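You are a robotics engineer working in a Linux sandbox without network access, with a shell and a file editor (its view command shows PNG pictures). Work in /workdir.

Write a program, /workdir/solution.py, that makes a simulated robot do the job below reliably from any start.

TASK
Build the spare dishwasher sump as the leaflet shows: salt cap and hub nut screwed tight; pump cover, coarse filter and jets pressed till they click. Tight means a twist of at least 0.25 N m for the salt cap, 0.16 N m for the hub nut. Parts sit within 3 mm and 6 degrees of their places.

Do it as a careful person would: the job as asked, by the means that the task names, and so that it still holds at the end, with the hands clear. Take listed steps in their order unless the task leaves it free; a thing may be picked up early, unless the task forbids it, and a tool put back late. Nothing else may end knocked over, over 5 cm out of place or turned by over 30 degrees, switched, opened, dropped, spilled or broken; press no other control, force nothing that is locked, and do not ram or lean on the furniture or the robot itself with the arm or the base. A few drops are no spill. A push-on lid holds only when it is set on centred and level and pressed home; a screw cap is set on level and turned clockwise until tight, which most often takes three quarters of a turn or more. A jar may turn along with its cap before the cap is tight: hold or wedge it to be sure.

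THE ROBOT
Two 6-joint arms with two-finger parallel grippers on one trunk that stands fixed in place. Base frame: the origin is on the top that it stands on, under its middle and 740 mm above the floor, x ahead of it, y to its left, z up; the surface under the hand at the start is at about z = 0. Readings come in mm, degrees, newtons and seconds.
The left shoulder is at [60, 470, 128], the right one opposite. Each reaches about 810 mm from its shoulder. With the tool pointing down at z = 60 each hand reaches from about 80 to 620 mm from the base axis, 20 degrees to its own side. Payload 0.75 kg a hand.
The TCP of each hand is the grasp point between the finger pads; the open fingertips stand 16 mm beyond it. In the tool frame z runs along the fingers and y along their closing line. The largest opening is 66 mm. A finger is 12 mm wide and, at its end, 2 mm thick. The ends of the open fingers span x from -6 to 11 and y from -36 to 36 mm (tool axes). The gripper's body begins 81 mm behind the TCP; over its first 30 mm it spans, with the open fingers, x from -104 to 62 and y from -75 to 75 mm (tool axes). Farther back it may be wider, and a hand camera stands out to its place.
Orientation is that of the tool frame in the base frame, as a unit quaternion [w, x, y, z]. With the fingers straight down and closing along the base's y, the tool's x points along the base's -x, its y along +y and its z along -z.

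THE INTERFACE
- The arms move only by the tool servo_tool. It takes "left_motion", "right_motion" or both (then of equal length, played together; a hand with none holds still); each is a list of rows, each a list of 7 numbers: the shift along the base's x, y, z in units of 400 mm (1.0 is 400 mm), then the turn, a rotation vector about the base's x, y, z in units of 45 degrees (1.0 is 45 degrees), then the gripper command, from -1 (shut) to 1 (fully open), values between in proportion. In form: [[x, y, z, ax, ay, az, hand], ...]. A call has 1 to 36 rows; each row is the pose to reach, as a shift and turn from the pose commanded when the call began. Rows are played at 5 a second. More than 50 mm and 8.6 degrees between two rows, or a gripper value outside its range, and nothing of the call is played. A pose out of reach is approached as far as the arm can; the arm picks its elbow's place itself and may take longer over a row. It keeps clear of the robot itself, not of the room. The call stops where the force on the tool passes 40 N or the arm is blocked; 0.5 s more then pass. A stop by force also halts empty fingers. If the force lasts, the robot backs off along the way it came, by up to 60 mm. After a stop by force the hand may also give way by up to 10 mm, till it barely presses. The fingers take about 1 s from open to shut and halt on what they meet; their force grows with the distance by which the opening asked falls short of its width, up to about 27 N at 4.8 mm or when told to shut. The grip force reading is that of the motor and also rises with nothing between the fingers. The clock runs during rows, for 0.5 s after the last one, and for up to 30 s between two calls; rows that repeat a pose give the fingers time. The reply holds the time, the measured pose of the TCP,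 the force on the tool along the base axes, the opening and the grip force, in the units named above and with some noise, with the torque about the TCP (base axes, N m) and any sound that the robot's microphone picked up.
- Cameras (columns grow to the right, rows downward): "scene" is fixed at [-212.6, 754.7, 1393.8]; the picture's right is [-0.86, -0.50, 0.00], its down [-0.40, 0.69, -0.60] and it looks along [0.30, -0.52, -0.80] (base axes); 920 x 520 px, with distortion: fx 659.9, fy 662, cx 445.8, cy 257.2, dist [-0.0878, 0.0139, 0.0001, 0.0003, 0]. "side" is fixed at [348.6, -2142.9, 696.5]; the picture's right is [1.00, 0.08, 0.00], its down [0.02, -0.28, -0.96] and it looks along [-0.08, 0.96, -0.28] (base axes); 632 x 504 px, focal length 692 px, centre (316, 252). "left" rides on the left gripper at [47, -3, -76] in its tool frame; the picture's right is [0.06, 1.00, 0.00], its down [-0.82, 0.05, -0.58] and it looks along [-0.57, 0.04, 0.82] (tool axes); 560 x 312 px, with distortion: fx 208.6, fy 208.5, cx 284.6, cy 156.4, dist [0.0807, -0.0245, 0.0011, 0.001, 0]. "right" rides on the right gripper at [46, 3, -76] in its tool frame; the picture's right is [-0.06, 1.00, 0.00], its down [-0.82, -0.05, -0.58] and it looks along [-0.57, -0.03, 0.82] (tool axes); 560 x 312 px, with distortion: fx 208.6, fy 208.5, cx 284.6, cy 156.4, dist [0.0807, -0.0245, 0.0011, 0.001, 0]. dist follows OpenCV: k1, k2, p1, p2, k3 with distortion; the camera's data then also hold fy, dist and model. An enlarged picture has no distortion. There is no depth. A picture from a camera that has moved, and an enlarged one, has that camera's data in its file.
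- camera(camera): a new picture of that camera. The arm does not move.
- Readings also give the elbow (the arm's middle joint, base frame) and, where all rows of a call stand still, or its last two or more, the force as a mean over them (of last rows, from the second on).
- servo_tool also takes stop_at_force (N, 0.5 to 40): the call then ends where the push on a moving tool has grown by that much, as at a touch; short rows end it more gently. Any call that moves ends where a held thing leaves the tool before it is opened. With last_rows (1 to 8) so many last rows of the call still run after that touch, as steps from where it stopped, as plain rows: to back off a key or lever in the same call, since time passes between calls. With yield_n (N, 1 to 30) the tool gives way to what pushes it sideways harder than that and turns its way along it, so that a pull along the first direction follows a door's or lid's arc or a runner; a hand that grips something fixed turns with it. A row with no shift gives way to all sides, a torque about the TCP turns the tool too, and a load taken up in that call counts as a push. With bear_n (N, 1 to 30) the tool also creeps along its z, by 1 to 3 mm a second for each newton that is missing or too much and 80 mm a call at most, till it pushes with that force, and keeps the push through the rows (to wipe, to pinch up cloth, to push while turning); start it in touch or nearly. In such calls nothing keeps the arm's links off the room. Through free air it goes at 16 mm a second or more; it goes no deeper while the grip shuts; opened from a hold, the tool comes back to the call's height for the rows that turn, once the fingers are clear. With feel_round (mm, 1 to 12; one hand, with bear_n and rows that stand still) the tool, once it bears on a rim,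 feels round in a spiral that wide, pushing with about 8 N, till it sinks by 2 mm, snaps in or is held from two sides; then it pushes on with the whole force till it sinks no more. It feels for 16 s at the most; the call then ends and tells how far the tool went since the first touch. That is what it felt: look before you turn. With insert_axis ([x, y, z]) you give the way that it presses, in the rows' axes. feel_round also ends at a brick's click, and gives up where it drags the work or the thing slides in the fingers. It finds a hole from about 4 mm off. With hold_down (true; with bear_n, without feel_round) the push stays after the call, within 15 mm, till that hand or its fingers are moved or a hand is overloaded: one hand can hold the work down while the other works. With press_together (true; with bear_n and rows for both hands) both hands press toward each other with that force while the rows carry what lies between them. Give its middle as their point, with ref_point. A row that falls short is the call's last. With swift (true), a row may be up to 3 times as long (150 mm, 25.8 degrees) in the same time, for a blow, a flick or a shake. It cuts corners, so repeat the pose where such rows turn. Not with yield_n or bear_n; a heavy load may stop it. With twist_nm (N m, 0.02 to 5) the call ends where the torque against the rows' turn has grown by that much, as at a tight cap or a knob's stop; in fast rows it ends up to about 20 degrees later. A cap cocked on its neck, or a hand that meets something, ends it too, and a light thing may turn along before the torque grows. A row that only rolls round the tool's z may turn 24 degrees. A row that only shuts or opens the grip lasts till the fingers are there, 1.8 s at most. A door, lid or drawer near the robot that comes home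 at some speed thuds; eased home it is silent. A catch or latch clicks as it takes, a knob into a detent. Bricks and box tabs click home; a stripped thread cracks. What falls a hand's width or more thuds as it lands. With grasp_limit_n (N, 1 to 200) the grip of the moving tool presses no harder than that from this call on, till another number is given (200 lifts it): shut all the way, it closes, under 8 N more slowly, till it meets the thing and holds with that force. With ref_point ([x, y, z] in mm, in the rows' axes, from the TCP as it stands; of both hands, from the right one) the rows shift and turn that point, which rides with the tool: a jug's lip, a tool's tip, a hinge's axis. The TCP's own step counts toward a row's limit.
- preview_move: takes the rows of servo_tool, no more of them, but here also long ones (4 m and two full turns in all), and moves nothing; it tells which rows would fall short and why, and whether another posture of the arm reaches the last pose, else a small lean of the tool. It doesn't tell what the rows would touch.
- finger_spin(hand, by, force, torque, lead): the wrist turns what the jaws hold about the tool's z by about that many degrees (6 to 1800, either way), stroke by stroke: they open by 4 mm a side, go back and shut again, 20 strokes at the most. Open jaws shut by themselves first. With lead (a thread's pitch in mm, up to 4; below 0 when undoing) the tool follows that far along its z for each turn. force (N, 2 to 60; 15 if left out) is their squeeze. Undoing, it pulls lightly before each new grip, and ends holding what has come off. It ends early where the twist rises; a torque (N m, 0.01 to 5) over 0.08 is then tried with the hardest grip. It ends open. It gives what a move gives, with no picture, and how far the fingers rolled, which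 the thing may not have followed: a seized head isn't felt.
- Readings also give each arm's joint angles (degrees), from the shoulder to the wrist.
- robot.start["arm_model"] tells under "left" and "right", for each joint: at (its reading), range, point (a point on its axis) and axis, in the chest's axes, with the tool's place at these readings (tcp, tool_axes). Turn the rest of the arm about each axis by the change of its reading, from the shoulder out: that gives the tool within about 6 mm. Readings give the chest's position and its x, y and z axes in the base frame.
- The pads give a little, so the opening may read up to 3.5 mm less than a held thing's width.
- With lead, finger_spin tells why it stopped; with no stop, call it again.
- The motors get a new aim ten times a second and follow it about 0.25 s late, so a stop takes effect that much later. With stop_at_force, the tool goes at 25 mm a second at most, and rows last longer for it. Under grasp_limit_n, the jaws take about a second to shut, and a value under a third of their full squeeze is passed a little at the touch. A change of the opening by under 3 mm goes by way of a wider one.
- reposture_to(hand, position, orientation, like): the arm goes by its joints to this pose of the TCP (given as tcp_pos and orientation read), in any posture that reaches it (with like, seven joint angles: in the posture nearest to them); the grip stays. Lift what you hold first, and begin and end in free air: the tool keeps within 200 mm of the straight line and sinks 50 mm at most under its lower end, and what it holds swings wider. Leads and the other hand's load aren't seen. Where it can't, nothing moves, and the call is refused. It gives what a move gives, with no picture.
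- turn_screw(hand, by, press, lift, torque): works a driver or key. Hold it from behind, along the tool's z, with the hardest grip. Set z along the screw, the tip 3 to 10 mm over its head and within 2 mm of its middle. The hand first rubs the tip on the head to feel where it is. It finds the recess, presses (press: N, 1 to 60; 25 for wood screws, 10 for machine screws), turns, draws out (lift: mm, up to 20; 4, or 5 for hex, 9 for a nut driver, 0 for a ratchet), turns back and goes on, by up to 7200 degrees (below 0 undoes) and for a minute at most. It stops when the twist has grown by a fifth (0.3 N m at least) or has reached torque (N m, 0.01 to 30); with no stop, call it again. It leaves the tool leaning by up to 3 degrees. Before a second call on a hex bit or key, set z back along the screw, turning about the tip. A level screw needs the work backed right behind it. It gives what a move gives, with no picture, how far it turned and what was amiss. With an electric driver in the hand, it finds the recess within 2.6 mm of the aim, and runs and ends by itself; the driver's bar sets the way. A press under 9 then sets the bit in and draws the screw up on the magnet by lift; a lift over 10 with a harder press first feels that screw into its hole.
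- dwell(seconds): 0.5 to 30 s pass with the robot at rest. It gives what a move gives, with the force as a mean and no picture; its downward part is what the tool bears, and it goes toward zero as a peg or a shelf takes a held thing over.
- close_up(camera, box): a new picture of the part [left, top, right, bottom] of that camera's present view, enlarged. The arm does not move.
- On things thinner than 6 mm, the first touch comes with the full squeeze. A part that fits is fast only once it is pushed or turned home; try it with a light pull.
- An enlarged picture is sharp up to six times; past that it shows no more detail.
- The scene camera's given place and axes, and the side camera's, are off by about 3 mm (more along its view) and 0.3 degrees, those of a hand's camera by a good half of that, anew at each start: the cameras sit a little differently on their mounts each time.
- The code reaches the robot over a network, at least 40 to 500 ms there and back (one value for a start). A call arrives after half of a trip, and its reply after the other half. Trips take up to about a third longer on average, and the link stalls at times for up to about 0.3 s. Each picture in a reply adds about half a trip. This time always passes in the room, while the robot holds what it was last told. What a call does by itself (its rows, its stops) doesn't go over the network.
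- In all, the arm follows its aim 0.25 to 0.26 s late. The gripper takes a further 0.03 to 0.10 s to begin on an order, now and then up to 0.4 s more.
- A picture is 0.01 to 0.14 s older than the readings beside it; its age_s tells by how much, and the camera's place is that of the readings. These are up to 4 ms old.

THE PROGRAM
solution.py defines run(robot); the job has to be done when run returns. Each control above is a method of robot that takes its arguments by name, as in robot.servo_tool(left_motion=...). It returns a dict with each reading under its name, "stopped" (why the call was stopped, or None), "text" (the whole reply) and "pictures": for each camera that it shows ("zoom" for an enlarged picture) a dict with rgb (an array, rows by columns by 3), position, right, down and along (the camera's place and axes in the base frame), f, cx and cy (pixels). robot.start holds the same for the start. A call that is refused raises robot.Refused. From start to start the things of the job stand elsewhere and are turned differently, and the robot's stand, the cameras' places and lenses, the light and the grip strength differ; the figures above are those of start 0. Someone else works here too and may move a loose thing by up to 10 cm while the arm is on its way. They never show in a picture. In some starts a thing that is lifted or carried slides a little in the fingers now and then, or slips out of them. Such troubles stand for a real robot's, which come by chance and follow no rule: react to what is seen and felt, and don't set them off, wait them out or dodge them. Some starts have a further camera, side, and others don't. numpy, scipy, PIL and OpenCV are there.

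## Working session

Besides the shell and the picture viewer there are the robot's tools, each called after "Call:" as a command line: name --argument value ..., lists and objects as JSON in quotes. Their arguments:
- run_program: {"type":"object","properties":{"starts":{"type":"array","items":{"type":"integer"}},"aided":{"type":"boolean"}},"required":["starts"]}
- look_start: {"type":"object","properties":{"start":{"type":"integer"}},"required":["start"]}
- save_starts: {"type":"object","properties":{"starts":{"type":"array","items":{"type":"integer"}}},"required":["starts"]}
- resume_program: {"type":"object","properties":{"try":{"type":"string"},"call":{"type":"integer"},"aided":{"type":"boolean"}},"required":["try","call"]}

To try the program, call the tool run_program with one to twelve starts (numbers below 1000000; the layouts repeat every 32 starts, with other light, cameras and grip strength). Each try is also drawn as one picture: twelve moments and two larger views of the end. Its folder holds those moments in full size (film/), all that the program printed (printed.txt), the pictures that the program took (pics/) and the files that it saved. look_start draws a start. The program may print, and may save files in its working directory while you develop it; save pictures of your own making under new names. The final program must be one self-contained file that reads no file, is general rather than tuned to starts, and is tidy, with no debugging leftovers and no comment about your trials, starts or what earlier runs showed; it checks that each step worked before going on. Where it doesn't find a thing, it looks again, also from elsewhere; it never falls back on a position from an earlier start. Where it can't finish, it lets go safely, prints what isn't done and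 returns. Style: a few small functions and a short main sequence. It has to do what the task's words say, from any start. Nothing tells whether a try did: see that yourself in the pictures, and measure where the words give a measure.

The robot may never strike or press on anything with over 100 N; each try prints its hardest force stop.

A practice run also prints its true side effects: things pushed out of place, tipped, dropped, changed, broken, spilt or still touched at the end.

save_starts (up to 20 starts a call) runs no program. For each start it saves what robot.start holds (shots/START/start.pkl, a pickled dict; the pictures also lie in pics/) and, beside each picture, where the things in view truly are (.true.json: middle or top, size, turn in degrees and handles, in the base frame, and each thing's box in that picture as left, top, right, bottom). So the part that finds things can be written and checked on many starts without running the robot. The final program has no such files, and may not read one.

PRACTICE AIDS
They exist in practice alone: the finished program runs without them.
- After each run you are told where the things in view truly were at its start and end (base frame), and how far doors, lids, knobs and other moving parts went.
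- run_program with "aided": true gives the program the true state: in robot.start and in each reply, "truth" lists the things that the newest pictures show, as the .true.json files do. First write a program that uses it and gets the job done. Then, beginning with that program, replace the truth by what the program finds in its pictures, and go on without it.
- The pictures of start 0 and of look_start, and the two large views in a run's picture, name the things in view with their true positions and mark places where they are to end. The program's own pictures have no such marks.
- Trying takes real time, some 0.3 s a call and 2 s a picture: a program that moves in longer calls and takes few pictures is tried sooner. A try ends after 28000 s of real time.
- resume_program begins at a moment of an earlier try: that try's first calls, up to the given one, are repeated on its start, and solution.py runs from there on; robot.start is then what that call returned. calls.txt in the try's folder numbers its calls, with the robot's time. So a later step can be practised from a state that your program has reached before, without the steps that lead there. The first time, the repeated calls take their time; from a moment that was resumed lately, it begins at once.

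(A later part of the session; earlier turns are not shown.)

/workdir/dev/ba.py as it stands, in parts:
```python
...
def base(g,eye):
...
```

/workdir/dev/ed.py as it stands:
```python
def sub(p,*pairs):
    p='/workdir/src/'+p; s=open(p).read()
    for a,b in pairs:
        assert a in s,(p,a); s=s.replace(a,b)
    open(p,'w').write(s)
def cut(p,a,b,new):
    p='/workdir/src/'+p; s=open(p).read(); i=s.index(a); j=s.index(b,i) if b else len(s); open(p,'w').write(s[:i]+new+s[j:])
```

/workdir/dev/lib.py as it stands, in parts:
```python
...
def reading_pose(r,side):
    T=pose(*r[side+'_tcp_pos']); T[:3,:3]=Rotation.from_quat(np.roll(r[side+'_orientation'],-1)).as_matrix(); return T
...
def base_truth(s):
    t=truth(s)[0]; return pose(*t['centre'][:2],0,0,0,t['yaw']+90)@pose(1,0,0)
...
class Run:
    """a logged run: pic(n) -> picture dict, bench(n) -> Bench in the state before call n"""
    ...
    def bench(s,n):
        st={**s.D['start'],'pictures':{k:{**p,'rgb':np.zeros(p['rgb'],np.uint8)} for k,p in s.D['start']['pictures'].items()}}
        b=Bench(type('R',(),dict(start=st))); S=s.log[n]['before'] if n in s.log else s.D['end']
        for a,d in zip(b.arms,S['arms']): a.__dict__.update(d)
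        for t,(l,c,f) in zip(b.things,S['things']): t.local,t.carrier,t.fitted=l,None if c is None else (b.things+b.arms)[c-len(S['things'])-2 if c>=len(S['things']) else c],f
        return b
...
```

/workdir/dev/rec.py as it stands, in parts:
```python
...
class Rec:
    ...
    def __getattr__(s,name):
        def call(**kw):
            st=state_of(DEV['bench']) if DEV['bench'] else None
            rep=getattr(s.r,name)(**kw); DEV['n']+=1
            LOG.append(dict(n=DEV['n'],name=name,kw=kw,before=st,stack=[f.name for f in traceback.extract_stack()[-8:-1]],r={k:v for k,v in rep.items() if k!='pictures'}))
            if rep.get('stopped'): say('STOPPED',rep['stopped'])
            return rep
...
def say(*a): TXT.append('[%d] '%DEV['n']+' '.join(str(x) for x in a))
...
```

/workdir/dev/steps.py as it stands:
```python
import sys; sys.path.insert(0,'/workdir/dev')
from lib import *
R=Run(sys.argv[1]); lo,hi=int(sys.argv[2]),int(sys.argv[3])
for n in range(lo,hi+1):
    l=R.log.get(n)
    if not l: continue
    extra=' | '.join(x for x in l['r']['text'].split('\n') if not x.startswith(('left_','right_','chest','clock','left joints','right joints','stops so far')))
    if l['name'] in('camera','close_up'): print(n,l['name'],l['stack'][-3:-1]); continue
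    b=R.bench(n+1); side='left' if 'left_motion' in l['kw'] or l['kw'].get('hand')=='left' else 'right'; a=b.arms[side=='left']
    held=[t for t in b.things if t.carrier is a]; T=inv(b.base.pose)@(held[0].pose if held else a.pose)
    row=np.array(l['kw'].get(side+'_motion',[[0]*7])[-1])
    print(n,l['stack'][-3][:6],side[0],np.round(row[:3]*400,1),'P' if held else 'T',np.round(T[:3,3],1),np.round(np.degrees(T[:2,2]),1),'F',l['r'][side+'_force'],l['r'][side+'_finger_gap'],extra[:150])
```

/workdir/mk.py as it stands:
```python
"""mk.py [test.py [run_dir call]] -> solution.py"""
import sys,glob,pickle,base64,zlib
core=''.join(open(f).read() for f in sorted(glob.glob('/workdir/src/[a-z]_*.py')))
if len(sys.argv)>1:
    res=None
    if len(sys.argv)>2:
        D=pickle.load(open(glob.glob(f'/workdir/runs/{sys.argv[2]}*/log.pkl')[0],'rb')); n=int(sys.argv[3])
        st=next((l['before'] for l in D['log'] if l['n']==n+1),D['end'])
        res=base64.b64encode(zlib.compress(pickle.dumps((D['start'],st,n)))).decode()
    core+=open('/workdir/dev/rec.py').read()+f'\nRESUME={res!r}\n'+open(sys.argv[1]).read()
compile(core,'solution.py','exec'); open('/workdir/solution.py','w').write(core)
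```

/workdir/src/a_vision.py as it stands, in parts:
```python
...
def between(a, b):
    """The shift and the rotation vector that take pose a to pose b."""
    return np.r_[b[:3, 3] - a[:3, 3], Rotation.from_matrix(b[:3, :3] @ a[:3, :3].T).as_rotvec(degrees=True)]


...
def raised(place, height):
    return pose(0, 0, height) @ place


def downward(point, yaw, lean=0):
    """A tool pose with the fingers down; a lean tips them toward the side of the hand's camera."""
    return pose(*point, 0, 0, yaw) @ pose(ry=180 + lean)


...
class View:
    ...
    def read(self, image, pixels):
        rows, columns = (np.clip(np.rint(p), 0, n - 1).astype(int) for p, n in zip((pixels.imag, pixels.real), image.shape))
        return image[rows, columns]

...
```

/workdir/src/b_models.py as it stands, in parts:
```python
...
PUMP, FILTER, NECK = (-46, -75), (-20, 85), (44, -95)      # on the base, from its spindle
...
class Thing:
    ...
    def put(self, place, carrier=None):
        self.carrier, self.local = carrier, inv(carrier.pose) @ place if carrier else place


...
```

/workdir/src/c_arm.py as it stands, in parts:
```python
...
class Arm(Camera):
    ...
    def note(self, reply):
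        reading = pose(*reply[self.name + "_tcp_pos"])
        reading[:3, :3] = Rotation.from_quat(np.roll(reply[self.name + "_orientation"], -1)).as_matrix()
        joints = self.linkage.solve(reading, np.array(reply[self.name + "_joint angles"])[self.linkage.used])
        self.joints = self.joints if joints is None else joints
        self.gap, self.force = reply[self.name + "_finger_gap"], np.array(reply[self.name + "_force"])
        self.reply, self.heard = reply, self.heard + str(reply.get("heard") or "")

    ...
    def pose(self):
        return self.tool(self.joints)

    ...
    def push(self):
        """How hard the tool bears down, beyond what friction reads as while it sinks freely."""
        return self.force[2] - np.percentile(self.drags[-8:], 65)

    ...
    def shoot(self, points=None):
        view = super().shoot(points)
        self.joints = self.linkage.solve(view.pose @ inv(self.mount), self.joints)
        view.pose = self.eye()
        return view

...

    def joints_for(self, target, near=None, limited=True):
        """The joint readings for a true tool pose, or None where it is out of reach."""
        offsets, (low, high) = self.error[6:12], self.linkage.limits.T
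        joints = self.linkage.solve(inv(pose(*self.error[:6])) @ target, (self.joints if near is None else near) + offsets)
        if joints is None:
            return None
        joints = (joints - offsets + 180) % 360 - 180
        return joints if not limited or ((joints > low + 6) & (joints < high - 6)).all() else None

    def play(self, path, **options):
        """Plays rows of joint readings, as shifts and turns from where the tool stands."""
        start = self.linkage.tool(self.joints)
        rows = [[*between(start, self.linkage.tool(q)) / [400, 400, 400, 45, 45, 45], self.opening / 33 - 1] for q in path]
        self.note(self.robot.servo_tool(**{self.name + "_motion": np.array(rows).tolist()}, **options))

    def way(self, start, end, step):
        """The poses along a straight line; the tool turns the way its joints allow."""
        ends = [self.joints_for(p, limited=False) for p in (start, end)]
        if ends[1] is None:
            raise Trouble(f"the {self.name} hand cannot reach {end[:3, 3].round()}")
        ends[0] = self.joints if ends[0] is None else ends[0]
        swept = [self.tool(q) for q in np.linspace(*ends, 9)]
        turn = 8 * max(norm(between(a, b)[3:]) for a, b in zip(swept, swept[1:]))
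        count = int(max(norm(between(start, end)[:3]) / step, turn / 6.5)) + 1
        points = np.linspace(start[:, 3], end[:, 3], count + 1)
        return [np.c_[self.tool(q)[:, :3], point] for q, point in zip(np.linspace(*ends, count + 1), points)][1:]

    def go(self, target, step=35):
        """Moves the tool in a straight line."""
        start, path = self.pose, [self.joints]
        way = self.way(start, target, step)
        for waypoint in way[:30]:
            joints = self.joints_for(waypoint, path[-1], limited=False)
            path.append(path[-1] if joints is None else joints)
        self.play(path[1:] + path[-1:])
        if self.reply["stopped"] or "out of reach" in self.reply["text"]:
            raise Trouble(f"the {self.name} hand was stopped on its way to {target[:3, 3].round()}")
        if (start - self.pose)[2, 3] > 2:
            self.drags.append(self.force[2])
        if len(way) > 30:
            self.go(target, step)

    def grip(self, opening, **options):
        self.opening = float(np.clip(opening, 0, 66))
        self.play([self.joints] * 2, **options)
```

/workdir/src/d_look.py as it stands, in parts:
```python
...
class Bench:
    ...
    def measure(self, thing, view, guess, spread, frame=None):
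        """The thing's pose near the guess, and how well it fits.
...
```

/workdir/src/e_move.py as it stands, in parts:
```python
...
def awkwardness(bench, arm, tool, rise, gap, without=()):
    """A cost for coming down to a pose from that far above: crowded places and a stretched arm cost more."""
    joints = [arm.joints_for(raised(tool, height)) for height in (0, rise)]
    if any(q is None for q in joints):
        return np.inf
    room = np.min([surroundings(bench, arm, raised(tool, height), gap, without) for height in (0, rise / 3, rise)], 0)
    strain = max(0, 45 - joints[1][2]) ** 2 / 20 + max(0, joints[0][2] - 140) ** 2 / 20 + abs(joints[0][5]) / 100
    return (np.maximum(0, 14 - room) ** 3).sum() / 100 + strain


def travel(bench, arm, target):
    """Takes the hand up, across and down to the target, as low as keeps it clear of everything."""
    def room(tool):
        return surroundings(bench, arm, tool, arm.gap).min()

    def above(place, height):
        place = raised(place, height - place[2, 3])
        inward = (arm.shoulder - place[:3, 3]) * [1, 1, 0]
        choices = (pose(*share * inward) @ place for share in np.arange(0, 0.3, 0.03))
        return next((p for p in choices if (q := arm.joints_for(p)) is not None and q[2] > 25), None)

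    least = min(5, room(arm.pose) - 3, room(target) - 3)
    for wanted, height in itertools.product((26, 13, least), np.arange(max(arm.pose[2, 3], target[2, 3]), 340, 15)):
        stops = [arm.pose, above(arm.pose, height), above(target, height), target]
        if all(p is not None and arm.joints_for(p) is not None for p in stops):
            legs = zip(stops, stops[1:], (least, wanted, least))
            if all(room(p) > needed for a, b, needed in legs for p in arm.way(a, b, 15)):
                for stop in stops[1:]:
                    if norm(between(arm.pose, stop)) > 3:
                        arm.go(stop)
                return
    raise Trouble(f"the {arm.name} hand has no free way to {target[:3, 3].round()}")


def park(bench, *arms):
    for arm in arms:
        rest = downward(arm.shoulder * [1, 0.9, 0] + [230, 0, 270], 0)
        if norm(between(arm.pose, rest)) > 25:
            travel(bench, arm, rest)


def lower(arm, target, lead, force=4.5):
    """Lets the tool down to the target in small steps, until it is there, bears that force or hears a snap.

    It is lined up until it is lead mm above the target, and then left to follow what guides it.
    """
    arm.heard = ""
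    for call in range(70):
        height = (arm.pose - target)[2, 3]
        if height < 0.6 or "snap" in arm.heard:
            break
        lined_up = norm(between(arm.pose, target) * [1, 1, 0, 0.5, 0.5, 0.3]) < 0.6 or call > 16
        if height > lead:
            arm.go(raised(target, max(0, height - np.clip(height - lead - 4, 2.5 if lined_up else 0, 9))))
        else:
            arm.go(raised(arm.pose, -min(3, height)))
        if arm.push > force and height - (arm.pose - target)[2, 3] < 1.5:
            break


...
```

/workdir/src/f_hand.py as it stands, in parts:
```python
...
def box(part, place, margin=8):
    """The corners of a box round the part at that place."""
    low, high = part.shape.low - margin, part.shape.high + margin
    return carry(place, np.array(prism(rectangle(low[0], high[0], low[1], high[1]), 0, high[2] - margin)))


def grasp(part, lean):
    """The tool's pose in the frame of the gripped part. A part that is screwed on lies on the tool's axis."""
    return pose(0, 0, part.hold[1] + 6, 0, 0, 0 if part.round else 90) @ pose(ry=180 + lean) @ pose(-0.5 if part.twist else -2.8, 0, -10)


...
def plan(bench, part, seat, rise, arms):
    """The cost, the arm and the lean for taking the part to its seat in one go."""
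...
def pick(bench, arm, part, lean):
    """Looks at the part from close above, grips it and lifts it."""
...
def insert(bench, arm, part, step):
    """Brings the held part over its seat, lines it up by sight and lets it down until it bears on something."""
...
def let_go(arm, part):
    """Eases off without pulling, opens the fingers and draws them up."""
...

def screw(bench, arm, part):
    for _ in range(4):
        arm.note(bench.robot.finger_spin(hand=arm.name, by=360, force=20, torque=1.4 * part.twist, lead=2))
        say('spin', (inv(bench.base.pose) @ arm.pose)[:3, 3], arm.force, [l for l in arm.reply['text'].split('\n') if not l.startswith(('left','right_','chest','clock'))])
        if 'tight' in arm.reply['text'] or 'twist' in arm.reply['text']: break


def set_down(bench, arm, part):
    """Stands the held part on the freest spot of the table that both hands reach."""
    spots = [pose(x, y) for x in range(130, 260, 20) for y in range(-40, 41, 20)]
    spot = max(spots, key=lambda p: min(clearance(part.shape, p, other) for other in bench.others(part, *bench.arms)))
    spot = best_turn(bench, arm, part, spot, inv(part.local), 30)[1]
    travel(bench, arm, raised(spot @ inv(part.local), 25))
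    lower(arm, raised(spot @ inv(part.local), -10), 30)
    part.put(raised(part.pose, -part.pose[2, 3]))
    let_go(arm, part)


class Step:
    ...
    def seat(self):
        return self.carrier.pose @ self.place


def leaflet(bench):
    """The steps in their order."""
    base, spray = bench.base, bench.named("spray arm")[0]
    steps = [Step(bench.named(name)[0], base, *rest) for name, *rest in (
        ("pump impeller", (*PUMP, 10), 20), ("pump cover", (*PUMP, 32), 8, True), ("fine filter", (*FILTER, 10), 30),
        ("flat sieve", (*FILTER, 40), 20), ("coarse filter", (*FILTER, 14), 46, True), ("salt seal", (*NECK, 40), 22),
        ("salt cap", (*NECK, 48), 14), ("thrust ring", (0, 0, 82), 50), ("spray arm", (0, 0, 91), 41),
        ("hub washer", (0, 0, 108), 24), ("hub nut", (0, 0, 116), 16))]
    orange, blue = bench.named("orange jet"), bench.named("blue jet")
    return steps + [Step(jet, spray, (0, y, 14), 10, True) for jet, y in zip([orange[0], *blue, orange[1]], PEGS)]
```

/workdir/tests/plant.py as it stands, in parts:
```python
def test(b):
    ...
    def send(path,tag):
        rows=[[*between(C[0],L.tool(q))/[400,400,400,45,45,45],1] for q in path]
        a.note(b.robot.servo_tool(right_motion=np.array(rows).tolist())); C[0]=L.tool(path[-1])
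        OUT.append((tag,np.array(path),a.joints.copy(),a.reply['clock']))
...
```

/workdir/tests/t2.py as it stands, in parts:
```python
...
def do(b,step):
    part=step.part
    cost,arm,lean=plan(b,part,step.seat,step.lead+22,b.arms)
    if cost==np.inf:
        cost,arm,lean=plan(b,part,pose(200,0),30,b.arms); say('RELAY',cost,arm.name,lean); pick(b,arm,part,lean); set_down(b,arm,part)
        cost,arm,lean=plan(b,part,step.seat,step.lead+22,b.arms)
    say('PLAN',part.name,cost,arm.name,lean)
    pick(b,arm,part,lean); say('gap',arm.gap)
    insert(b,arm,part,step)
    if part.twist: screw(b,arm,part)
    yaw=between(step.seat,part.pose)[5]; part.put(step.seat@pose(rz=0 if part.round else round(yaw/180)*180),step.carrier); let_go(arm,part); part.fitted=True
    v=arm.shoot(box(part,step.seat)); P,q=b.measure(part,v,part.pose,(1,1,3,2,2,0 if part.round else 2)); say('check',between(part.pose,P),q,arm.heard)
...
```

```bash
cd /workdir && python - <<'E'
import sys; sys.path.insert(0,'dev')
from ed import *
sub('c_arm.py',('''    def joints_for(self, target, near=None, limited=True):
        """The joint readings for a true tool pose, or None where it is out of reach."""''','''    def joints_for(self, target, near=None, margin=-180):
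        """The joint readings for a true tool pose, that margin inside their ranges, or None where it is out of reach."""'''),
("return joints if not limited or ((joints > low + 6) & (joints < high - 6)).all() else None","return joints if ((joints > low + margin) & (joints < high - margin)).all() else None"),
("self.joints_for(p, limited=False)","self.joints_for(p)"),("path[-1], limited=False)","path[-1])"),
("way[:30]","way[:26]"),("len(way) > 30","len(way) > 26"),
("""        self.gap, self.force = reply[self.name + "_finger_gap"], np.array(reply[self.name + "_force"])
""","""        self.gap, self.force, self.torque = (reply[f"{self.name}_{key}"] for key in ("finger_gap", "force", "torque"))
"""))
sub('e_move.py',("joints = [arm.joints_for(raised(tool, height)) for height in (0, rise)]","joints = [arm.joints_for(raised(tool, height), margin=8) for height in (0, rise)]"),
("(q := arm.joints_for(p)) is not None","(q := arm.joints_for(p, margin=-3)) is not None"),
("if all(p is not None and arm.joints_for(p) is not None for p in stops):","if all(p is not None for p in stops) and arm.joints_for(target, margin=2) is not None:"),
("""        lined_up = norm(between(arm.pose, target) * [1, 1, 0, 0.5, 0.5, 0.3]) < 0.6 or call > 16
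        if height > lead:
            arm.go(raised(target, max(0, height - np.clip(height - lead - 4, 2.5 if lined_up else 0, 9))))
""","""        lined_up = norm(between(arm.pose, target) * [1, 1, 0, 0.5, 0.5, 0.3]) < 0.6 or call > 16
        if height > lead:
            arm.go(raised(target, max(0, height - np.clip((height - lead - 1) / 3, 2.5 if lined_up else 0, 12))))
"""))
cut('f_hand.py','def screw(','def set_down(','''def roll(arm, spot, angle, **options):
    """Turns the upright tool clockwise over a spot, with a light push."""
    yaw = np.degrees(np.arctan2(-arm.pose[1, 0], -arm.pose[0, 0]))
    point = *spot[:2], arm.pose[2, 3] - (arm.push < 4)
    angles = np.linspace(0, angle, int(angle / 7) + 2)[1:]
    arm.play([arm.joints_for(downward(point, yaw - a)) for a in angles], **options)
    say('roll', angle, round(arm.joints[5], 1), arm.torque, arm.force, (arm.pose[:3, 3] - spot).round(1), between(downward(point, yaw - angle), arm.pose)[3:], arm.gap, arm.heard)


def regrip(arm, part, step):
    """Lets go of a part on its thread, turns the hand back and grips it again."""
    place = raised(step.seat, (part.pose - step.seat)[2, 3])
    target = min((place @ pose(rz=yaw) @ grasp(part, 0) for yaw in range(0, 360, 10)), key=lambda p: abs(arm.joints_for(p)[5] + 150))
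    arm.grip(part.hold[0] + 12)
    for _ in range(4):
        if norm(between(arm.pose, target) * [1, 1, 0.3, 0.5, 0.5, 0.2]) > 0.8:
            arm.go(target)
    arm.grip(0)
    part.put(place, arm)
    say('regrip', between(target, arm.pose), arm.gap, arm.force)


def screw(bench, arm, part, step):
    spot = arm.pose[:3, 3]
    for _ in range(50):
        if arm.joints[5] > 135:
            regrip(arm, part, step)
            spot = arm.pose[:3, 3]
        roll(arm, spot, 27, twist_nm=0.5 * part.twist)
        if arm.reply["stopped"] or abs(arm.torque[2]) > part.twist:
            break
    for _ in range(14):
        if abs(arm.torque[2]) < 1.6 * part.twist + 0.04:
            roll(arm, spot, 2)
    say('screwed', (inv(bench.base.pose) @ part.pose)[:3, 3])


''')
sub('f_hand.py',('("salt cap", (*NECK, 48), 14)','("salt cap", (*NECK, 56), 6)'))
E
cat > tests/t3.py <<'E'
def finish(b,arm,part,step):
    if part.twist: screw(b,arm,part,step)
    yaw=between(step.seat,part.pose)[5]; z=(part.pose-step.seat)[2,3] if part.twist else 0
    part.put(step.seat@pose(z=z,rz=0 if part.round else round(yaw/180)*180),step.carrier); let_go(arm,part); part.fitted=True
    v=arm.shoot(box(part,step.seat)); P,q=b.measure(part,v,part.pose,(1,1,3,2,2,0 if part.round else 2)); say('check',between(part.pose,P),q,arm.heard)
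def do(b,step):
    part=step.part
    cost,arm,lean=plan(b,part,step.seat,step.lead+22,b.arms)
    if cost==np.inf:
        cost,arm,lean=plan(b,part,pose(200,0),30,b.arms); say('RELAY',cost,arm.name,lean); pick(b,arm,part,lean); set_down(b,arm,part)
        cost,arm,lean=plan(b,part,step.seat,step.lead+22,b.arms)
    say('PLAN',part.name,cost,arm.name,lean)
    pick(b,arm,part,lean); say('gap',arm.gap)
    insert(b,arm,part,step)
    finish(b,arm,part,step)
def test(b):
    for step in leaflet(b):
        if step.part.carrier in b.arms: finish(b,step.part.carrier,step.part,step)
        elif not step.part.fitted: do(b,step)
    park(b,*b.arms)
E
python - <<'E'
p='/workdir/dev/rec.py'; s=open(p).read()
s=s.replace("LOG.append(dict(n=DEV['n'],","LOG.append(dict(t=time.time(),n=DEV['n'],")
open(p,'w').write(s)
E
cat >> tests/t2.py <<'E'
E
sed -i 's/screw(b,arm,part)/screw(b,arm,part,step)/' tests/t2.py
python mk.py tests/t2.py && python dev/mock.py 12 >/dev/null; grep -v -e hold -e check -e gap -e seated -e spray -e roll tmp/mock/say.txt | tail -32
```

```text
[18] [0. 0. 0. 0. 0. 0. 0. 0. 0. 0. 0. 0. 0. 0. 0. 0. 0. 0.]
[31] [0. 0. 0. 0. 0. 0. 0. 0. 0. 0. 0. 0. 0. 0. 0. 0. 0. 0.]
[33] READY
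[33] PLAN pump impeller 28.474098455094236 right 0
[72] PLAN pump cover 10.21653777951164 right 0
[108] PLAN fine filter 5.4683066654703385 left 0
[153] PLAN flat sieve 10.777218394462077 left 0
[193] PLAN coarse filter 11.07964857925004 left 0
[244] PLAN salt seal 17.620722285947846 right 0
[285] PLAN salt cap 1.2563145654895866 right 0
[328] regrip [ 0. -0.  0. -0.  0. -0.] 54.5 [-0.4, 0.2, 0.7]
[343] regrip [ 0. -0.  0. -0.  0. -0.] 54.5 [-0.4, 0.2, 0.7]
[358] regrip [ 0. -0.  0. -0.  0. -0.] 54.5 [-0.4, 0.2, 0.7]
[373] regrip [ 0. -0.  0. -0.  0. -0.] 54.5 [-0.4, 0.2, 0.7]
[398] screwed [ 43.86 -94.74 -13.99]
[401] PLAN thrust ring 2.3507641707021922 right 0
[402] Traceback (most recent call last):
  File "/workdir/solution.py", line 931, in run
    try: test(b)
         ~~~~^^^
  File "/workdir/solution.py", line 960, in test
    if not step.part.fitted: do(b,step)
                             ~~^^^^^^^^
  File "/workdir/solution.py", line 951, in do
    ~~~~^^^^^^^^^^^^^^^^^
  File "/workdir/solution.py", line 742, in pick
    travel(bench, arm, raised(part.pose @ tool, 55))
    ~~~~~~^^^^^^^^^^^^^^^^^^^^^^^^^^^^^^^^^^^^^^^^^^
  File "/workdir/solution.py", line 653, in travel
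    raise Trouble(f"the {arm.name} hand has no free way to {target[:3, 3].round()}")
solution.Trouble: the right hand has no free way to [ 310. -287.   73.]
```

```bash
cd /workdir && python mk.py tests/t3.py 015 350
```

```text
(no output)
```

Call:
resume_program --try "015_start12" --call 350

```text
start 12: the program ran to its end; ended at 961 s after 280 calls; force stops 0; side effects: none; picture: runs/016_start12/film.png
truly, at the start (base frame, mm): sump base middle [347.0, -94.0, 66.0], turned -94.0 degrees; pump impeller middle [129.0, -240.0, 14.0], turned -123.0 degrees; fine filter middle [218.0, 147.0, 25.0], turned -122.0 degrees; flat sieve middle [340.0, 209.0, 8.0], turned -71.0 degrees; salt seal middle [438.0, -329.0, 4.0], turned -96.0 degrees; thrust ring middle [308.0, -289.0, 5.0], turned -83.0 degrees; spray arm middle [203.0, -104.0, 12.0], turned -90.0 degrees; hub washer middle [366.0, -292.0, 4.0], turned -88.0 degrees; pump cover middle [209.0, -357.0, 14.0], turned -75.0 degrees; coarse filter middle [202.0, 236.0, 32.0], turned -73.0 degrees; salt cap middle [531.0, -373.0, 10.0], turned -79.0 degrees; hub nut middle [379.0, 109.0, 10.0], turned -98.0 degrees; blue jet middle [230.0, -283.0, 8.0], turned -99.0 degrees; blue jet middle [269.0, -412.0, 8.0], turned -68.0 degrees; blue jet middle [416.0, -272.0, 8.0], turned -106.0 degrees; blue jet middle [454.0, -411.0, 8.0], turned -61.0 degrees
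truly, at the end (base frame, mm): sump base middle [346.0, -93.0, 66.0], turned -95.0 degrees; fine filter middle [334.0, -5.0, 35.0], turned -128.0 degrees; flat sieve middle [335.0, -6.0, 48.0], turned -60.0 degrees; salt seal middle [384.0, -192.0, 44.0], turned -44.0 degrees; spray arm middle [348.0, -93.0, 103.0], turned -95.0 degrees; hub washer middle [347.0, -93.0, 113.0], turned 72.0 degrees; pump cover middle [296.0, -164.0, 47.0], turned -49.0 degrees; coarse filter middle [334.0, -5.0, 46.0], turned -168.0 degrees; salt cap middle [384.0, -191.0, 58.0], turned -127.0 degrees; hub nut middle [154.0, -55.0, 10.0], turned -97.0 degrees; blue jet middle [230.0, -283.0, 8.0], turned -99.0 degrees; blue jet middle [269.0, -412.0, 8.0], turned -68.0 degrees; blue jet middle [416.0, -272.0, 8.0], turned -106.0 degrees; blue jet middle [454.0, -411.0, 8.0], turned -61.0 degrees; orange jet middle [276.0, -353.0, 8.0], turned -113.0 degrees; orange jet middle [411.0, -399.0, 8.0], turned -126.0 degrees
^^
  File "solution.py", line 653, in travel
    raise Trouble(f"the {arm.name} hand has no free way to {target[:3, 3].round()}")
<run_path>.Trouble: the left hand has no free way to [290. 423. 270.]

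calls 630 cpu 24
```

```bash
cd /workdir; cat runs/016_start12/say.txt | cut -c1-170; python - <<'E'
import sys; sys.path.insert(0,'dev')
from lib import *
R=Run('016'); L=R.D['log']
print('real',L[-1]['t']-L[0]['t'])
import collections
T=collections.defaultdict(list)
for a,b in zip(L,L[1:]): T[b['name']].append(b['t']-a['t'])
for k,v in T.items(): print(k,len(v),np.sum(v),np.median(v))
E
```

```text
[351] roll 27 25.8 [0.08, -0.03, 0.07] [-3.5, -4.2, 8.2] [ 0.4 -1.   0. ] [-0.   -0.3   0.58] 54.2 
[352] roll 27 52.8 [0.24, -0.2, 0.1] [-3.8, -4.7, 10.2] [ 0.9 -1.8 -0.7] [-0.22 -0.28 -0.01] 54.2 
[353] roll 27 80.0 [0.61, -0.51, 0.09] [-9.0, -10.0, 7.6] [ 0.1 -2.8 -0.6] [-0.36  0.06 -0.32] 54.2 
[354] roll 27 107.0 [0.35, -0.06, 0.08] [-8.7, -11.2, 15.9] [-0.7 -3.5 -0.9] [-0.61  0.33 -0.09] 53.8 
[355] roll 27 134.4 [0.3, 0.38, 0.05] [-14.2, -15.3, 17.0] [-1.2 -3.3 -1.2] [-0.62  0.43 -0.38] 54.0 
[356] roll 27 162.6 [0.04, 0.71, 0.02] [-12.6, -14.8, 15.6] [-0.4 -1.4 -2.1] [-0.86 -0.41 -0.43] 53.9 
[362] regrip [-1.17  1.14  1.26  0.15 -0.19  0.04] 54.7 [3.4, 2.7, 0.3]
[363] roll 27 -118.2 [0.58, 0.21, 0.03] [1.6, 2.0, 0.3] [-0.9  0.9 -0.3] [-0.21 -0.47  0.5 ] 54.4 
[364] roll 27 -91.8 [0.68, -0.7, 0.09] [-8.4, -5.1, -2.1] [-2.   1.4 -0. ] [-0.52 -0.14  0.73] 54.4 
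[365] roll 27 -65.0 [0.33, -0.02, 0.01] [-9.4, -4.5, 0.2] [-1.3  1.8 -0.5] [-0.36  0.05  0.04] 54.6 
[366] roll 27 -37.8 [-0.08, 0.72, 0.09] [-0.4, 2.0, -0.1] [-0.4  1.5 -0.6] [-0.32 -0.19 -0.22] 54.4 
[367] roll 27 -10.9 [0.62, 0.45, 0.04] [-5.6, -1.6, 0.2] [-0.1  0.2 -1.1] [-0.5   0.15 -0.1 ] 54.4 
[368] roll 27 16.3 [0.88, 0.4, -0.01] [-3.4, -0.6, -0.2] [ 0.8 -1.  -1.1] [-0.59  0.06 -0.35] 54.4 
[369] roll 27 43.2 [0.75, -0.02, 0.07] [-4.0, -1.9, -0.1] [ 1.3 -2.2 -1.8] [-0.72  0.04  0.03] 54.4 
[370] roll 27 70.0 [0.36, -0.17, 0.09] [-2.5, -1.3, 8.0] [ 1.5 -3.9 -2. ] [-1.03  0.02  0.16] 54.4 
[371] roll 27 97.5 [-0.13, 0.12, 0.14] [-3.6, -4.3, 6.6] [ 0.7 -4.9 -2.5] [-1.18  0.07 -0.46] 54.3 
[372] roll 27 125.4 [-0.05, 0.75, 0.07] [-3.9, -8.7, 6.9] [ 1.9 -2.9 -3. ] [-0.92 -0.61 -0.55] 54.2 
[373] roll 27 152.4 [-0.07, 0.66, 0.07] [-5.9, -10.2, 7.1] [ 0.8 -2.7 -3.4] [-0.8  -0.21 -0.23] 54.2 
[380] regrip [-1.58  1.04  0.35  0.15 -0.07 -0.06] 54.0 [8.0, 8.6, 0.2]
[381] roll 27 -118.3 [0.48, 0.15, 0.03] [0.4, 2.6, -0.4] [-1.1  0.8 -0.3] [-0.18 -0.35  0.62] 54.0 
[382] roll 27 -91.2 [0.76, -0.53, 0.01] [-9.6, -5.7, -2.7] [-2.3  1.1 -0.3] [-0.4  -0.18  0.11] 54.0 
[383] roll 27 -64.7 [0.33, 0.18, 0.05] [-4.5, -1.1, 0.1] [-2.   1.4 -0.5] [-0.67  0.01  0.57] 54.0 
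[384] roll 27 -38.1 [0.14, 0.76, 0.1] [-6.8, -2.0, 0.1] [-0.8  1.3 -0.3] [-0.38  0.06  0.11] 54.0 
[385] roll 27 -11.1 [0.84, 0.18, -0.01] [-8.9, -4.3, -0.2] [ 0.3  0.9 -1. ] [-0.55  0.25 -0.2 ] 54.0 
[386] roll 27 16.2 [0.78, 0.65, 0.0] [0.4, 3.7, 2.8] [ 1.3  0.  -1.1] [-0.61  0.17 -0.39] 54.0 
[387] roll 27 43.3 [0.94, 0.11, -0.02] [2.6, 4.2, 3.3] [ 1.3 -1.4 -1.3] [-0.94  0.05  0.04] 54.0 
[388] roll 27 70.2 [0.36, 0.03, 0.04] [-1.4, -0.2, 5.3] [ 1.  -2.5 -1.8] [-1.02  0.03  0.05] 54.0 
[389] roll 27 97.3 [-0.1, 0.41, 0.14] [-3.8, -2.9, 4.6] [ 0.4 -3.5 -1.9] [-1.07  0.02 -0.05] 54.0 
[390] roll 27 125.0 [0.3, 0.66, 0.05] [-11.6, -9.7, 5.8] [-0.6 -3.9 -2.3] [-1.13  0.02 -0.64] 53.9 
[391] roll 27 152.5 [0.22, 1.01, 0.02] [-11.8, -12.5, 8.6] [ 0.1 -2.3 -2.8] [-0.98 -0.33 -0.29] 53.9 
[396] regrip [-0.68  0.44  1.45  0.27 -0.18  0.18] 54.0 [3.5, 3.0, -0.2]
[397] roll 27 -118.4 [0.33, 0.28, -0.02] [4.8, 2.8, 0.5] [-0.5 -0.  -0.1] [-0.24 -0.69  0.53] 54.0 
[398] roll 27 -91.7 [0.44, -0.26, 0.03] [-6.2, -6.2, -2.1] [-1.8 -0.2 -0.2] [-0.52 -0.13  0.23] 54.0 
[399] roll 27 -64.9 [0.04, 0.28, 0.09] [-8.3, -5.7, 0.4] [-1.8 -0.1 -0.4] [-0.58 -0.06  0.24] 54.0 
[400] roll 27 -37.6 [0.22, 0.36, 0.03] [-8.6, -6.8, -1.0] [-1.6 -0.1 -0.7] [-0.99  0.44 -0.4 ] 54.0 
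[401] roll 27 -10.6 [0.25, 0.9, -0.01] [-1.8, -0.9, 1.1] [ 2.1  1.4 -0.8] [-0.34 -0.41 -0.12] 54.0 
[402] roll 27 16.6 [1.03, 0.27, -0.01] [-5.5, -4.4, 0.3] [ 2.2  1.3 -0.9] [-0.45 -0.49 -0.1 ] 54.0 
[403] roll 27 43.6 [0.93, -0.21, 0.02] [-4.1, -3.5, -0.1] [ 1.6  1.  -1.1] [-0.71 -0.41  0.14] 54.0 
[404] roll 27 70.2 [-0.62, 0.41, 0.1] [7.4, 7.0, 0.4] [ 1.4  0.9 -1.3] [-0.52 -0.33  0.27] 53.8 
[405] roll 27 96.7 [-0.59, 0.55, 0.11] [11.0, 10.5, 5.0] [ 1.3  0.7 -1.9] [-0.06 -0.26  0.1 ] 53.8 
[406] roll 27 123.7 [-0.12, 0.6, 0.08] [12.3, 10.6, 1.7] [ 1.3  0.6 -2.1] [ 0.16 -0.22 -0.17] 53.8 
[407] roll 27 150.8 [0.34, 0.0, 0.01] [9.9, 7.5, 0.1] [ 0.9  0.3 -2.3] [ 0.06 -0.29 -0.04] 53.8 
[413] regrip [-1.19  0.47 -2.09 -0.08  0.03  0.08] 54.7 [3.9, 3.2, -0.5]
[414] roll 27 -118.6 [0.32, 0.07, 0.06] [3.8, 3.4, 1.1] [-0.3 -0.1 -0.1] [-0.39 -0.19  0.61] 54.7 
[415] roll 27 -91.1 [0.24, 0.02, 0.01] [0.0, -0.8, -0.7] [-0.5  0.  -0.2] [-0.78 -0.5   0.01] 54.7 
[416] roll 27 -64.3 [-0.27, 0.66, 0.06] [2.8, 3.5, 0.0] [-0.5 -0.  -0.4] [-0.45 -0.28 -0.17] 54.7 
[417] roll 27 -37.2 [0.27, 0.45, 0.07] [-3.3, -2.2, -0.7] [-0.9 -0.2 -0.4] [-0.62 -0.15 -0.05] 54.7 
[418] roll 27 -10.4 [0.46, 0.51, -0.03] [-5.4, -5.1, 0.0] [-0.8 -0.3 -0.6] [-0.47 -0.09  0.03] 54.7 
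[419] roll 27 16.7 [0.83, 0.16, 0.0] [-9.5, -7.6, 0.2] [-0.8 -0.2 -0.7] [-0.54 -0.04 -0.07] 54.7 
[420] roll 27 43.6 [0.89, -0.05, 0.0] [-12.9, -10.1, -0.2] [-0.7 -0.2 -0.9] [-0.58  0.05  0.02] 54.7 
[421] roll 27 71.0 [0.66, -0.22, 0.01] [-14.0, -11.5, 0.9] [ 0.   0.1 -1.5] [-1.04 -0.18  0.03] 54.7 
[422] roll 27 97.5 [-0.44, 0.68, 0.05] [-4.2, -2.1, 9.5] [ 0.  -0.  -1.8] [-0.95 -0.02  0.31] 54.6 
[423] roll 27 123.7 [-0.12, 0.61, 0.13] [-4.1, -4.0, 8.6] [-0.1 -0.  -2. ] [-0.89 -0.04  0.73] 54.6 
[424] STOPPED stopped in row 3 (right hand): the torque grew by the amount asked; the commanded pose is now the measured one
[424] roll 27 132.1 [0.24, -0.33, -0.56] [-4.2, -1.2, -0.6] [ 0.2  0.8 -1.9] [-0.54 -0.3  18.65] 54.3 
[424] screwed [ 43.03 -92.4   43.61]
[427] check [-1.94  0.27  3.62 -0.59 -0.5   0.  ] 0.6933168306216959 
[427] PLAN thrust ring 2.289863183584169 right 0
[444] gap 30.6
[449] hold thrust ring [ 0.45 -0.12  0.91  0.05 -0.04 -0.  ] [0.75, 0.75]
[473] seated thrust ring [-0.45  0.18 -0.75  0.42 -0.12 -0.24] 6.9350000000000005 
[477] check [ 0.16  0.13 -1.35 -0.5  -1.52  0.  ] 0.8056640600901789 
[477] PLAN spray arm 0.8390799193716836 right 0
[500] gap 43.2
[505] hold spray arm [-0.43 -0.15  0.92 -0.08 -0.65 -0.08] [0.6, 0.61]
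[528] seated spray arm [ 0.4   0.23 -0.6   0.36 -0.03  0.04] 8.09 
[532] check [ 0.77 -0.29 -0.1  -0.26 -0.09  0.08] 0.6038480396206302 
[532] PLAN hub washer 18.696025069418084 right 0
[552] gap 26.4
[557] hold hub washer [-0.9  -0.16  1.01  0.03 -0.66 -0.  ] [0.71, 0.73]
[581] seated hub washer [-0.5  -0.19  0.06  0.49 -0.36  0.08] 7.725 
[585] check [-0.21 -0.53  0.56 -0.1  -0.31  0.  ] 0.9420277262522361 
[585] RELAY 0.32994981560173725 left 0
[630] PLAN hub nut 1.3009910031150045 right 0
[630] Traceback (most recent call last):
  File "solution.py", line 931, in run
    try: test(b)
         ~~~~^^^
  File "solution.py", line 956, in test
    elif not step.part.fitted: do(b,step)
                               ~~^^^^^^^^
  File "solution.py", line 950, in do
    pick(b,arm,part,lean); say('gap',arm.gap)
    ~~~~^^^^^^^^^^^^^^^^^
  File "solution.py", line 740, in pick
    park(bench, *(other for other in bench.arms if other is not arm))
    ~~~~^^^^^^^^^^^^^^^^^^^^^^^^^^^^^^^^^^^^^^^^^^^^^^^^^^^^^^^^^^^^^
  File "solution.py", line 660, in park
    travel(bench, arm, rest)
    ~~~~~~^^^^^^^^^^^^^^^^^^
  File "solution.py", line 653, in travel
    raise Trouble(f"the {arm.name} hand has no free way to {target[:3, 3].round()}")
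<run_path>.Trouble: the left hand has no free way to [290. 423. 270.]

real 579.346218585968
servo_tool 265 564.415947675705 1.5823900699615479
close_up 11 11.930121898651123 0.8594777584075928
camera 3 3.0001490116119385 0.9552795886993408
```

```bash
cd /workdir && python - <<'E'
import sys; sys.path.insert(0,'dev')
from lib import *
R=Run('016')
out=[]
for n in range(351,428):
    l=R.log[n]; r=l['r']
    if 'right_torque' not in r: continue
    T=reading_pose(r,'right'); out.append('%d:%s %.0f %.3f'%(n,l['stack'][-2][:2]+l['stack'][-3][:2],r['right_joint angles'][6],-T[:3,2]@r['right_torque']))
print(' | '.join(out))
for n in (423,424,425,426): print(n,R.log[n]['r']['clock'],R.log[n]['r']['right_joint angles'],R.log[n]['r']['right_gripper_force'],np.round(np.array(R.log[n]['kw']['right_motion'])[-1,:6]*[400,400,400,45,45,45],1))
E
python dev/steps.py 016 444 473 | cut -c1-120;  python dev/steps.py 016 600 630 | cut -c1-120
```

```text
351:rosc 26 0.073 | 352:rosc 53 0.108 | 353:rosc 80 0.112 | 354:rosc 107 0.095 | 355:rosc 134 0.068 | 356:rosc 163 0.032 | 357:grre 163 -0.027 | 358:gore -3 -0.065 | 359:gogo -146 -0.071 | 360:gore -145 -0.024 | 361:gore -145 -0.015 | 362:grre -145 0.020 | 363:rosc -118 0.049 | 364:rosc -92 0.109 | 365:rosc -65 0.023 | 366:rosc -38 0.091 | 367:rosc -11 0.070 | 368:rosc 16 0.030 | 369:rosc 43 0.100 | 370:rosc 70 0.101 | 371:rosc 98 0.137 | 372:rosc 125 0.081 | 373:rosc 152 0.077 | 374:grre 152 -0.015 | 375:gore -15 -0.001 | 376:gogo -146 -0.018 | 377:gore -146 -0.007 | 378:gore -145 -0.025 | 379:gore -145 0.023 | 380:grre -145 -0.096 | 381:rosc -118 0.047 | 382:rosc -91 0.034 | 383:rosc -65 0.065 | 384:rosc -38 0.111 | 385:rosc -11 0.029 | 386:rosc 16 0.040 | 387:rosc 43 0.020 | 388:rosc 70 0.055 | 389:rosc 97 0.144 | 390:rosc 125 0.075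 | 391:rosc 152 0.045 | 392:grre 152 -0.027 | 393:gore -16 -0.016 | 394:gogo -146 -0.051 | 395:gore -146 -0.021 | 396:grre -146 -0.018 | 397:rosc -118 -0.010 | 398:rosc -92 0.044 | 399:rosc -65 0.094 | 400:rosc -38 0.047 | 401:rosc -11 0.004 | 402:rosc 17 0.024 | 403:rosc 44 0.047 | 404:rosc 70 0.083 | 405:rosc 97 0.090 | 406:rosc 124 0.074 | 407:rosc 151 0.022 | 408:grre 151 -0.008 | 409:gore -16 -0.035 | 410:gogo -146 0.000 | 411:gore -146 -0.034 | 412:gore -146 0.036 | 413:grre -146 0.027 | 414:rosc -119 0.072 | 415:rosc -91 0.018 | 416:rosc -64 0.056 | 417:rosc -37 0.085 | 418:rosc -10 -0.008 | 419:rosc 17 0.034 | 420:rosc 44 0.035 | 421:rosc 71 0.030 | 422:rosc 97 0.044 | 423:rosc 124 0.135 | 424:rosc 132 -0.555 | 425:grle 130 0.004 | 426:gole 128 -0.012
423 674.1 [40.0, 20.4, 0.0, 94.2, 0.8, 67.7, 123.8] 32.7 [  0.    0.1  -0.   -0.1  -0.2 -27. ]
424 675.4 [40.0, 20.2, 0.0, 94.6, 0.9, 67.0, 132.1] 31.5 [  0.1   0.1  -0.   -0.2  -0.2 -27. ]
425 677.1 [40.0, 20.2, 0.0, 94.5, 0.8, 67.0, 130.3] 0.1 [0. 0. 0. 0. 0. 0.]
426 679.3 [40.0, 17.8, 0.0, 89.9, 0.7, 75.4, 128.4] 0.1 [-0.1  0.2 50.   0.1  0.   0.2]
444 pick r [-0.2  0.3 35. ] P [ -28.7 -200.8   26.9] [1. 1.] F [0.0, -0.1, -7.6] 30.6 
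445 travel r [ -0.3   0.7 142. ] P [ -26.  -200.   169.7] [1.2 1.1] F [-0.5, -0.2, -7.1] 30.6 
446 travel r [ 42.4 194.7  -0.6] P [  0.6   1.3 171.7] [-0.6 -0.8] F [-10.1, -12.2, -6.1] 30.6 
447 travel r [ -0.6  -1.  -17.7] P [  1.    1.4 158.4] [-0.3 -0.2] F [1.2, 1.0, 4.9] 30.6 
448 camera ['look_at_seat', 'shoot']
449 close_up ['look_at_seat', 'shoot']
450 lower r [-2.3  0.2 -8.2] P [  1.1  -1.2 146.4] [-0.1  0.2] F [4.5, 5.2, 3.7] 30.6 
451 lower r [-1.   1.2 -4.5] P [  0.1  -0.5 144.8] [-0.   0.1] F [2.5, 1.8, 4.4] 30.6 
452 lower r [-0.1  0.4 -3.9] P [  0.7   0.2 141.7] [-0.   0.1] F [1.8, 1.6, 3.9] 30.6 
453 lower r [-0.7 -0.2 -2.9] P [  0.1   0.5 137.8] [-0.   0.1] F [1.5, 1.3, 3.7] 30.6 
454 lower r [-0.2 -0.5 -2.5] P [ -0.    0.3 132. ] [-0.   0.1] F [3.5, 5.0, 3.6] 30.6 
455 lower r [ 0.  -0.3 -2.5] P [ -0.8  -0.2 128. ] [0.1 0.1] F [4.6, 5.9, 3.1] 30.6 
456 lower r [-0. -0. -3.] P [ -1.3  -0.3 124.7] [0.1 0.1] F [4.5, 5.0, 3.9] 30.6 
457 lower r [-0. -0. -3.] P [ -0.7   0.2 123.6] [-0.1 -0. ] F [3.6, 3.7, 4.6] 30.6 
458 lower r [-0. -0. -3.] P [ -1.3   0.1 121. ] [-0.1 -0. ] F [4.2, 4.0, 3.1] 30.6 
459 lower r [-0. -0. -3.] P [ -1.9  -0.  117. ] [-0.1 -0. ] F [3.5, 4.3, 3.2] 30.6 
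460 lower r [ 0. -0. -3.] P [ -1.    0.3 116.2] [-0.1 -0.2] F [3.0, 2.9, 3.9] 30.6 
461 lower r [ 0. -0. -3.] P [ -0.2   0.4 114.9] [-0.3 -0.4] F [3.5, 4.0, 5.3] 30.6 
462 lower r [ 0. -0. -3.] P [ -0.5   0.3 112.6] [-0.2 -0.3] F [0.2, 2.4, 3.2] 30.6 
463 lower r [ 0. -0. -3.] P [ -0.4   0.4 109.1] [-0.2 -0.3] F [1.7, 2.7, 4.6] 30.6 
464 lower r [ 0. -0. -3.] P [ -0.5   0.2 105.4] [-0.2 -0.3] F [2.9, 1.6, 4.2] 30.6 
465 lower r [ 0. -0. -3.] P [ -0.4   0.5 102.5] [-0.2 -0.3] F [1.3, 2.3, 4.2] 30.6 
466 lower r [ 0. -0. -3.] P [-0.4  0.3 99.4] [-0.2 -0.3] F [1.9, 2.0, 4.1] 30.6 
467 lower r [ 0. -0. -3.] P [-0.1  0.4 96.9] [-0.1 -0.4] F [1.4, 1.4, 4.7] 30.6 
468 lower r [ 0. -0. -3.] P [-0.1  0.5 94.1] [-0.2 -0.3] F [2.0, 1.4, 3.9] 30.6 
469 lower r [ 0. -0. -3.] P [-0.2  0.3 91.5] [-0.2 -0.3] F [2.3, 1.1, 4.2] 30.6 
470 lower r [ 0. -0. -3.] P [-0.2  0.5 88.3] [-0.1 -0.4] F [1.9, 1.3, 4.7] 30.6 
471 lower r [ 0. -0. -3.] P [-0.4  0.3 85.4] [-0.1 -0.3] F [1.7, 2.4, 4.5] 30.6 
472 lower r [ 0. -0. -3.] P [-0.2  0.3 82.4] [-0.1 -0.4] F [2.4, 2.0, 3.3] 30.6 
473 lower r [ 0. -0. -3.] T [ 0.7  2.4 99.4] [-0.1  0.4] F [2.8, 2.4, 11.3] 30.6 
600 lower l [ 0.2 -0.8 -0.3] T [ 16.6 204.3  34.1] [ 0.1 -0.1] F [2.9, -2.3, 4.0] 45.9 
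601 lower l [-1.1 -0.6 -0.3] T [ 16.5 204.4  33.9] [-0.  -0.1] F [-2.4, 2.2, 0.6] 45.9 
602 lower l [-1.  -0.7 -0.2] T [ 15.6 204.   33.5] [-0.  0.] F [-4.6, 6.3, 0.9] 45.9 
603 lower l [-0.1 -0.4 -2.5] T [ 15.3 204.1  32.5] [-0.2 -0. ] F [-2.1, 3.0, 3.5] 45.9 
604 lower l [ 0.2 -0.5 -2.5] T [ 16.  202.4  31.2] [ 0.3 -0.1] F [1.2, -0.9, 3.6] 45.9 
605 lower l [-0. -0. -3.] T [ 16. 202.  29.] [ 0.4 -0.1] F [1.3, -1.5, 4.1] 45.9 
606 lower l [-0. -0. -3.] T [ 15.4 202.7  25.9] [ 0.4 -0.1] F [2.1, -1.9, 4.7] 45.9 
607 lower l [-0. -0. -3.] T [ 15.4 202.4  23.1] [ 0.5 -0.2] F [1.8, -1.3, 4.4] 45.9 
608 lower l [-0.  -0.  -1.1] T [ 15.2 202.6  21.7] [ 0.3 -0. ] F [-0.3, 0.4, 3.7] 45.9 
609 pick l [0. 0. 0.] P [ 14.8 203.9  -0. ] [-0. -0.] F [-2.0, 2.1, 2.8] 30.7 
610 pick l [ 0.2  0.3 35. ] P [ 10.8 207.7  18.6] [ 1.5 -1.4] F [0.9, -1.1, -7.8] 30.7 
611 travel l [ 0.2  0.4 51.5] P [ 13.2 205.7  68.8] [ 1.6 -1.4] F [1.2, -0.9, -6.8] 30.7 
612 travel l [-225.3 -164.6    2.3] P [-196.3   23.2   83.5] [-1.5  0.6] F [-3.6, 17.4, -2.5] 30.7 
613 travel l [ -0.   -0.3 -58.7] P [-193.9   21.3   29.7] [-0.6  0.6] F [1.0, -2.5, 5.3] 30.7 
614 lower l [-2.3  2.2 -3. ] P [-196.1   23.4   25.4] [0.  0.2] F [0.2, -3.0, 2.8] 30.7 
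615 lower l [-0.6  0.1 -1.5] P [-196.7   24.4   23.5] [ 0.1 -0. ] F [0.6, -5.3, 3.4] 30.7 
616 lower l [-0.  -0.9 -0.8] P [-197.    24.7   21.2] [ 0.2 -0.2] F [-0.5, 6.6, 1.8] 30.7 
617 lower l [ 0.2 -1.2 -0. ] P [-196.9   24.9   20.1] [ 0.2 -0.3] F [-1.9, 12.2, -0.5] 30.7 
618 lower l [ 0.  -1.3  0. ] P [-196.7   23.6   20.1] [ 0.1 -0. ] F [-1.4, 12.3, 0.5] 30.7 
619 lower l [-0.1 -0.1 -2.5] P [-196.9   23.    18.6] [ 0.1 -0. ] F [-0.7, 8.8, 1.8] 30.7 
620 lower l [-0. -0. -3.] P [-196.6   22.2   16.6] [-0.2  0.2] F [-0.6, 4.8, 2.2] 30.7 
621 lower l [-0. -0. -3.] P [-196.3   21.    14.7] [-0.3  0.3] F [0.7, -2.6, 4.3] 30.7 
622 lower l [-0. -0. -3.] P [-196.2   20.5   12.1] [-0.4  0.4] F [-0.5, -2.7, 5.0] 30.7 
623 lower l [-0. -0. -3.] P [-196.4   21.2    8.8] [-0.4  0.4] F [-0.8, -3.0, 3.6] 30.7 
624 lower l [-0. -0. -3.] P [-196.2   20.6    6.5] [-0.4  0.4] F [0.8, -2.3, 4.7] 30.7 
625 lower l [-0. -0. -3.] P [-196.7   21.1    2.1] [-0.2  0.2] F [0.5, -3.9, 3.7] 30.7 
626 lower l [-0. -0. -3.] P [-196.5   20.5    0.5] [-0.4  0.4] F [0.6, -4.5, 6.8] 30.7 
627 lower l [-0. -0. -3.] T [-196.3   19.2   21.5] [ 0.7 -0.4] F [-0.4, 1.5, 10.9] 30.7 
628 let_go l [0. 0. 2.] T [-196.3   19.2   21.5] [ 0.7 -0.4] F [-0.1, 3.4, 8.1] 30.7 
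629 let_go l [0. 0. 0.] T [-196.2   19.2   21.3] [ 0.7 -0.4] F [0.8, -4.9, 1.4] 40.9 
630 let_go l [ 0.3  0.3 50. ] T [-197.3   24.8   49.5] [0.1 1.8] F [-0.2, -0.5, -6.4] 40.9 
```

```bash
cd /workdir
cat > tmp/dbg.py <<'E'
import sys; sys.path.insert(0,'/workdir/dev')
from lib import *
for p,s in (('012_start3',3),('012_start12',12),('011_start24',24),('013',12),('015',12),('016',12)):
    try:
        R=Run(p); E=R.D['end']; B=E['things'][0][0]; print(p,'base-true',between(base_truth(s),B)[[0,1,5]])
        for a in E['arms']: print('    ',a['error'][:7], 'true->mine at base',between(base_truth(s),pose(*a['error'][:6])@base_truth(s))[[0,1,5]])
    except Exception as e: print(p,e)
E
python tmp/dbg.py
```

```text
012_start3 base-true [4.24 0.13 0.44]
     [ 0.58  0.19 -0.33  0.    0.06  0.73  1.18] true->mine at base [1.57 4.81 0.73]
     [-0.74 -1.42  0.62  0.1  -0.05  0.01  0.22] true->mine at base [-0.73 -1.35  0.01]
012_start12 base-true [-3.42 13.56 -0.02]
     [-10.56  13.44   2.38   0.12   0.28   0.04   0.68] true->mine at base [-10.49  13.71   0.04]
     [-2.21 13.38  1.48  0.11 -0.02  0.49 -0.49] true->mine at base [-1.42 16.37  0.49]
011_start24 base-true [-6.74 -0.5   1.12]
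     [0. 0. 0. 0. 0. 0. 0.] true->mine at base [0. 0. 0.]
     [0. 0. 0. 0. 0. 0. 0.] true->mine at base [0. 0. 0.]
013 'NoneType' object is not subscriptable
015 base-true [-3.08 14.   -0.29]
     [-9.79 13.43 -1.   -0.03 -0.05  0.03  0.56] true->mine at base [-9.74 13.61  0.03]
     [-1.34 14.44 -0.18  0.11 -0.13  0.39 -0.36] true->mine at base [-0.72 16.79  0.39]
016 base-true [-3.83 14.96 -0.58]
     [-9.67 13.45 -0.82  0.02 -0.04  0.05  0.64] true->mine at base [-9.58 13.78  0.05]
     [-1.34 14.44 -0.18  0.11 -0.13  0.39 -0.36] true->mine at base [-0.72 16.79  0.39]
```

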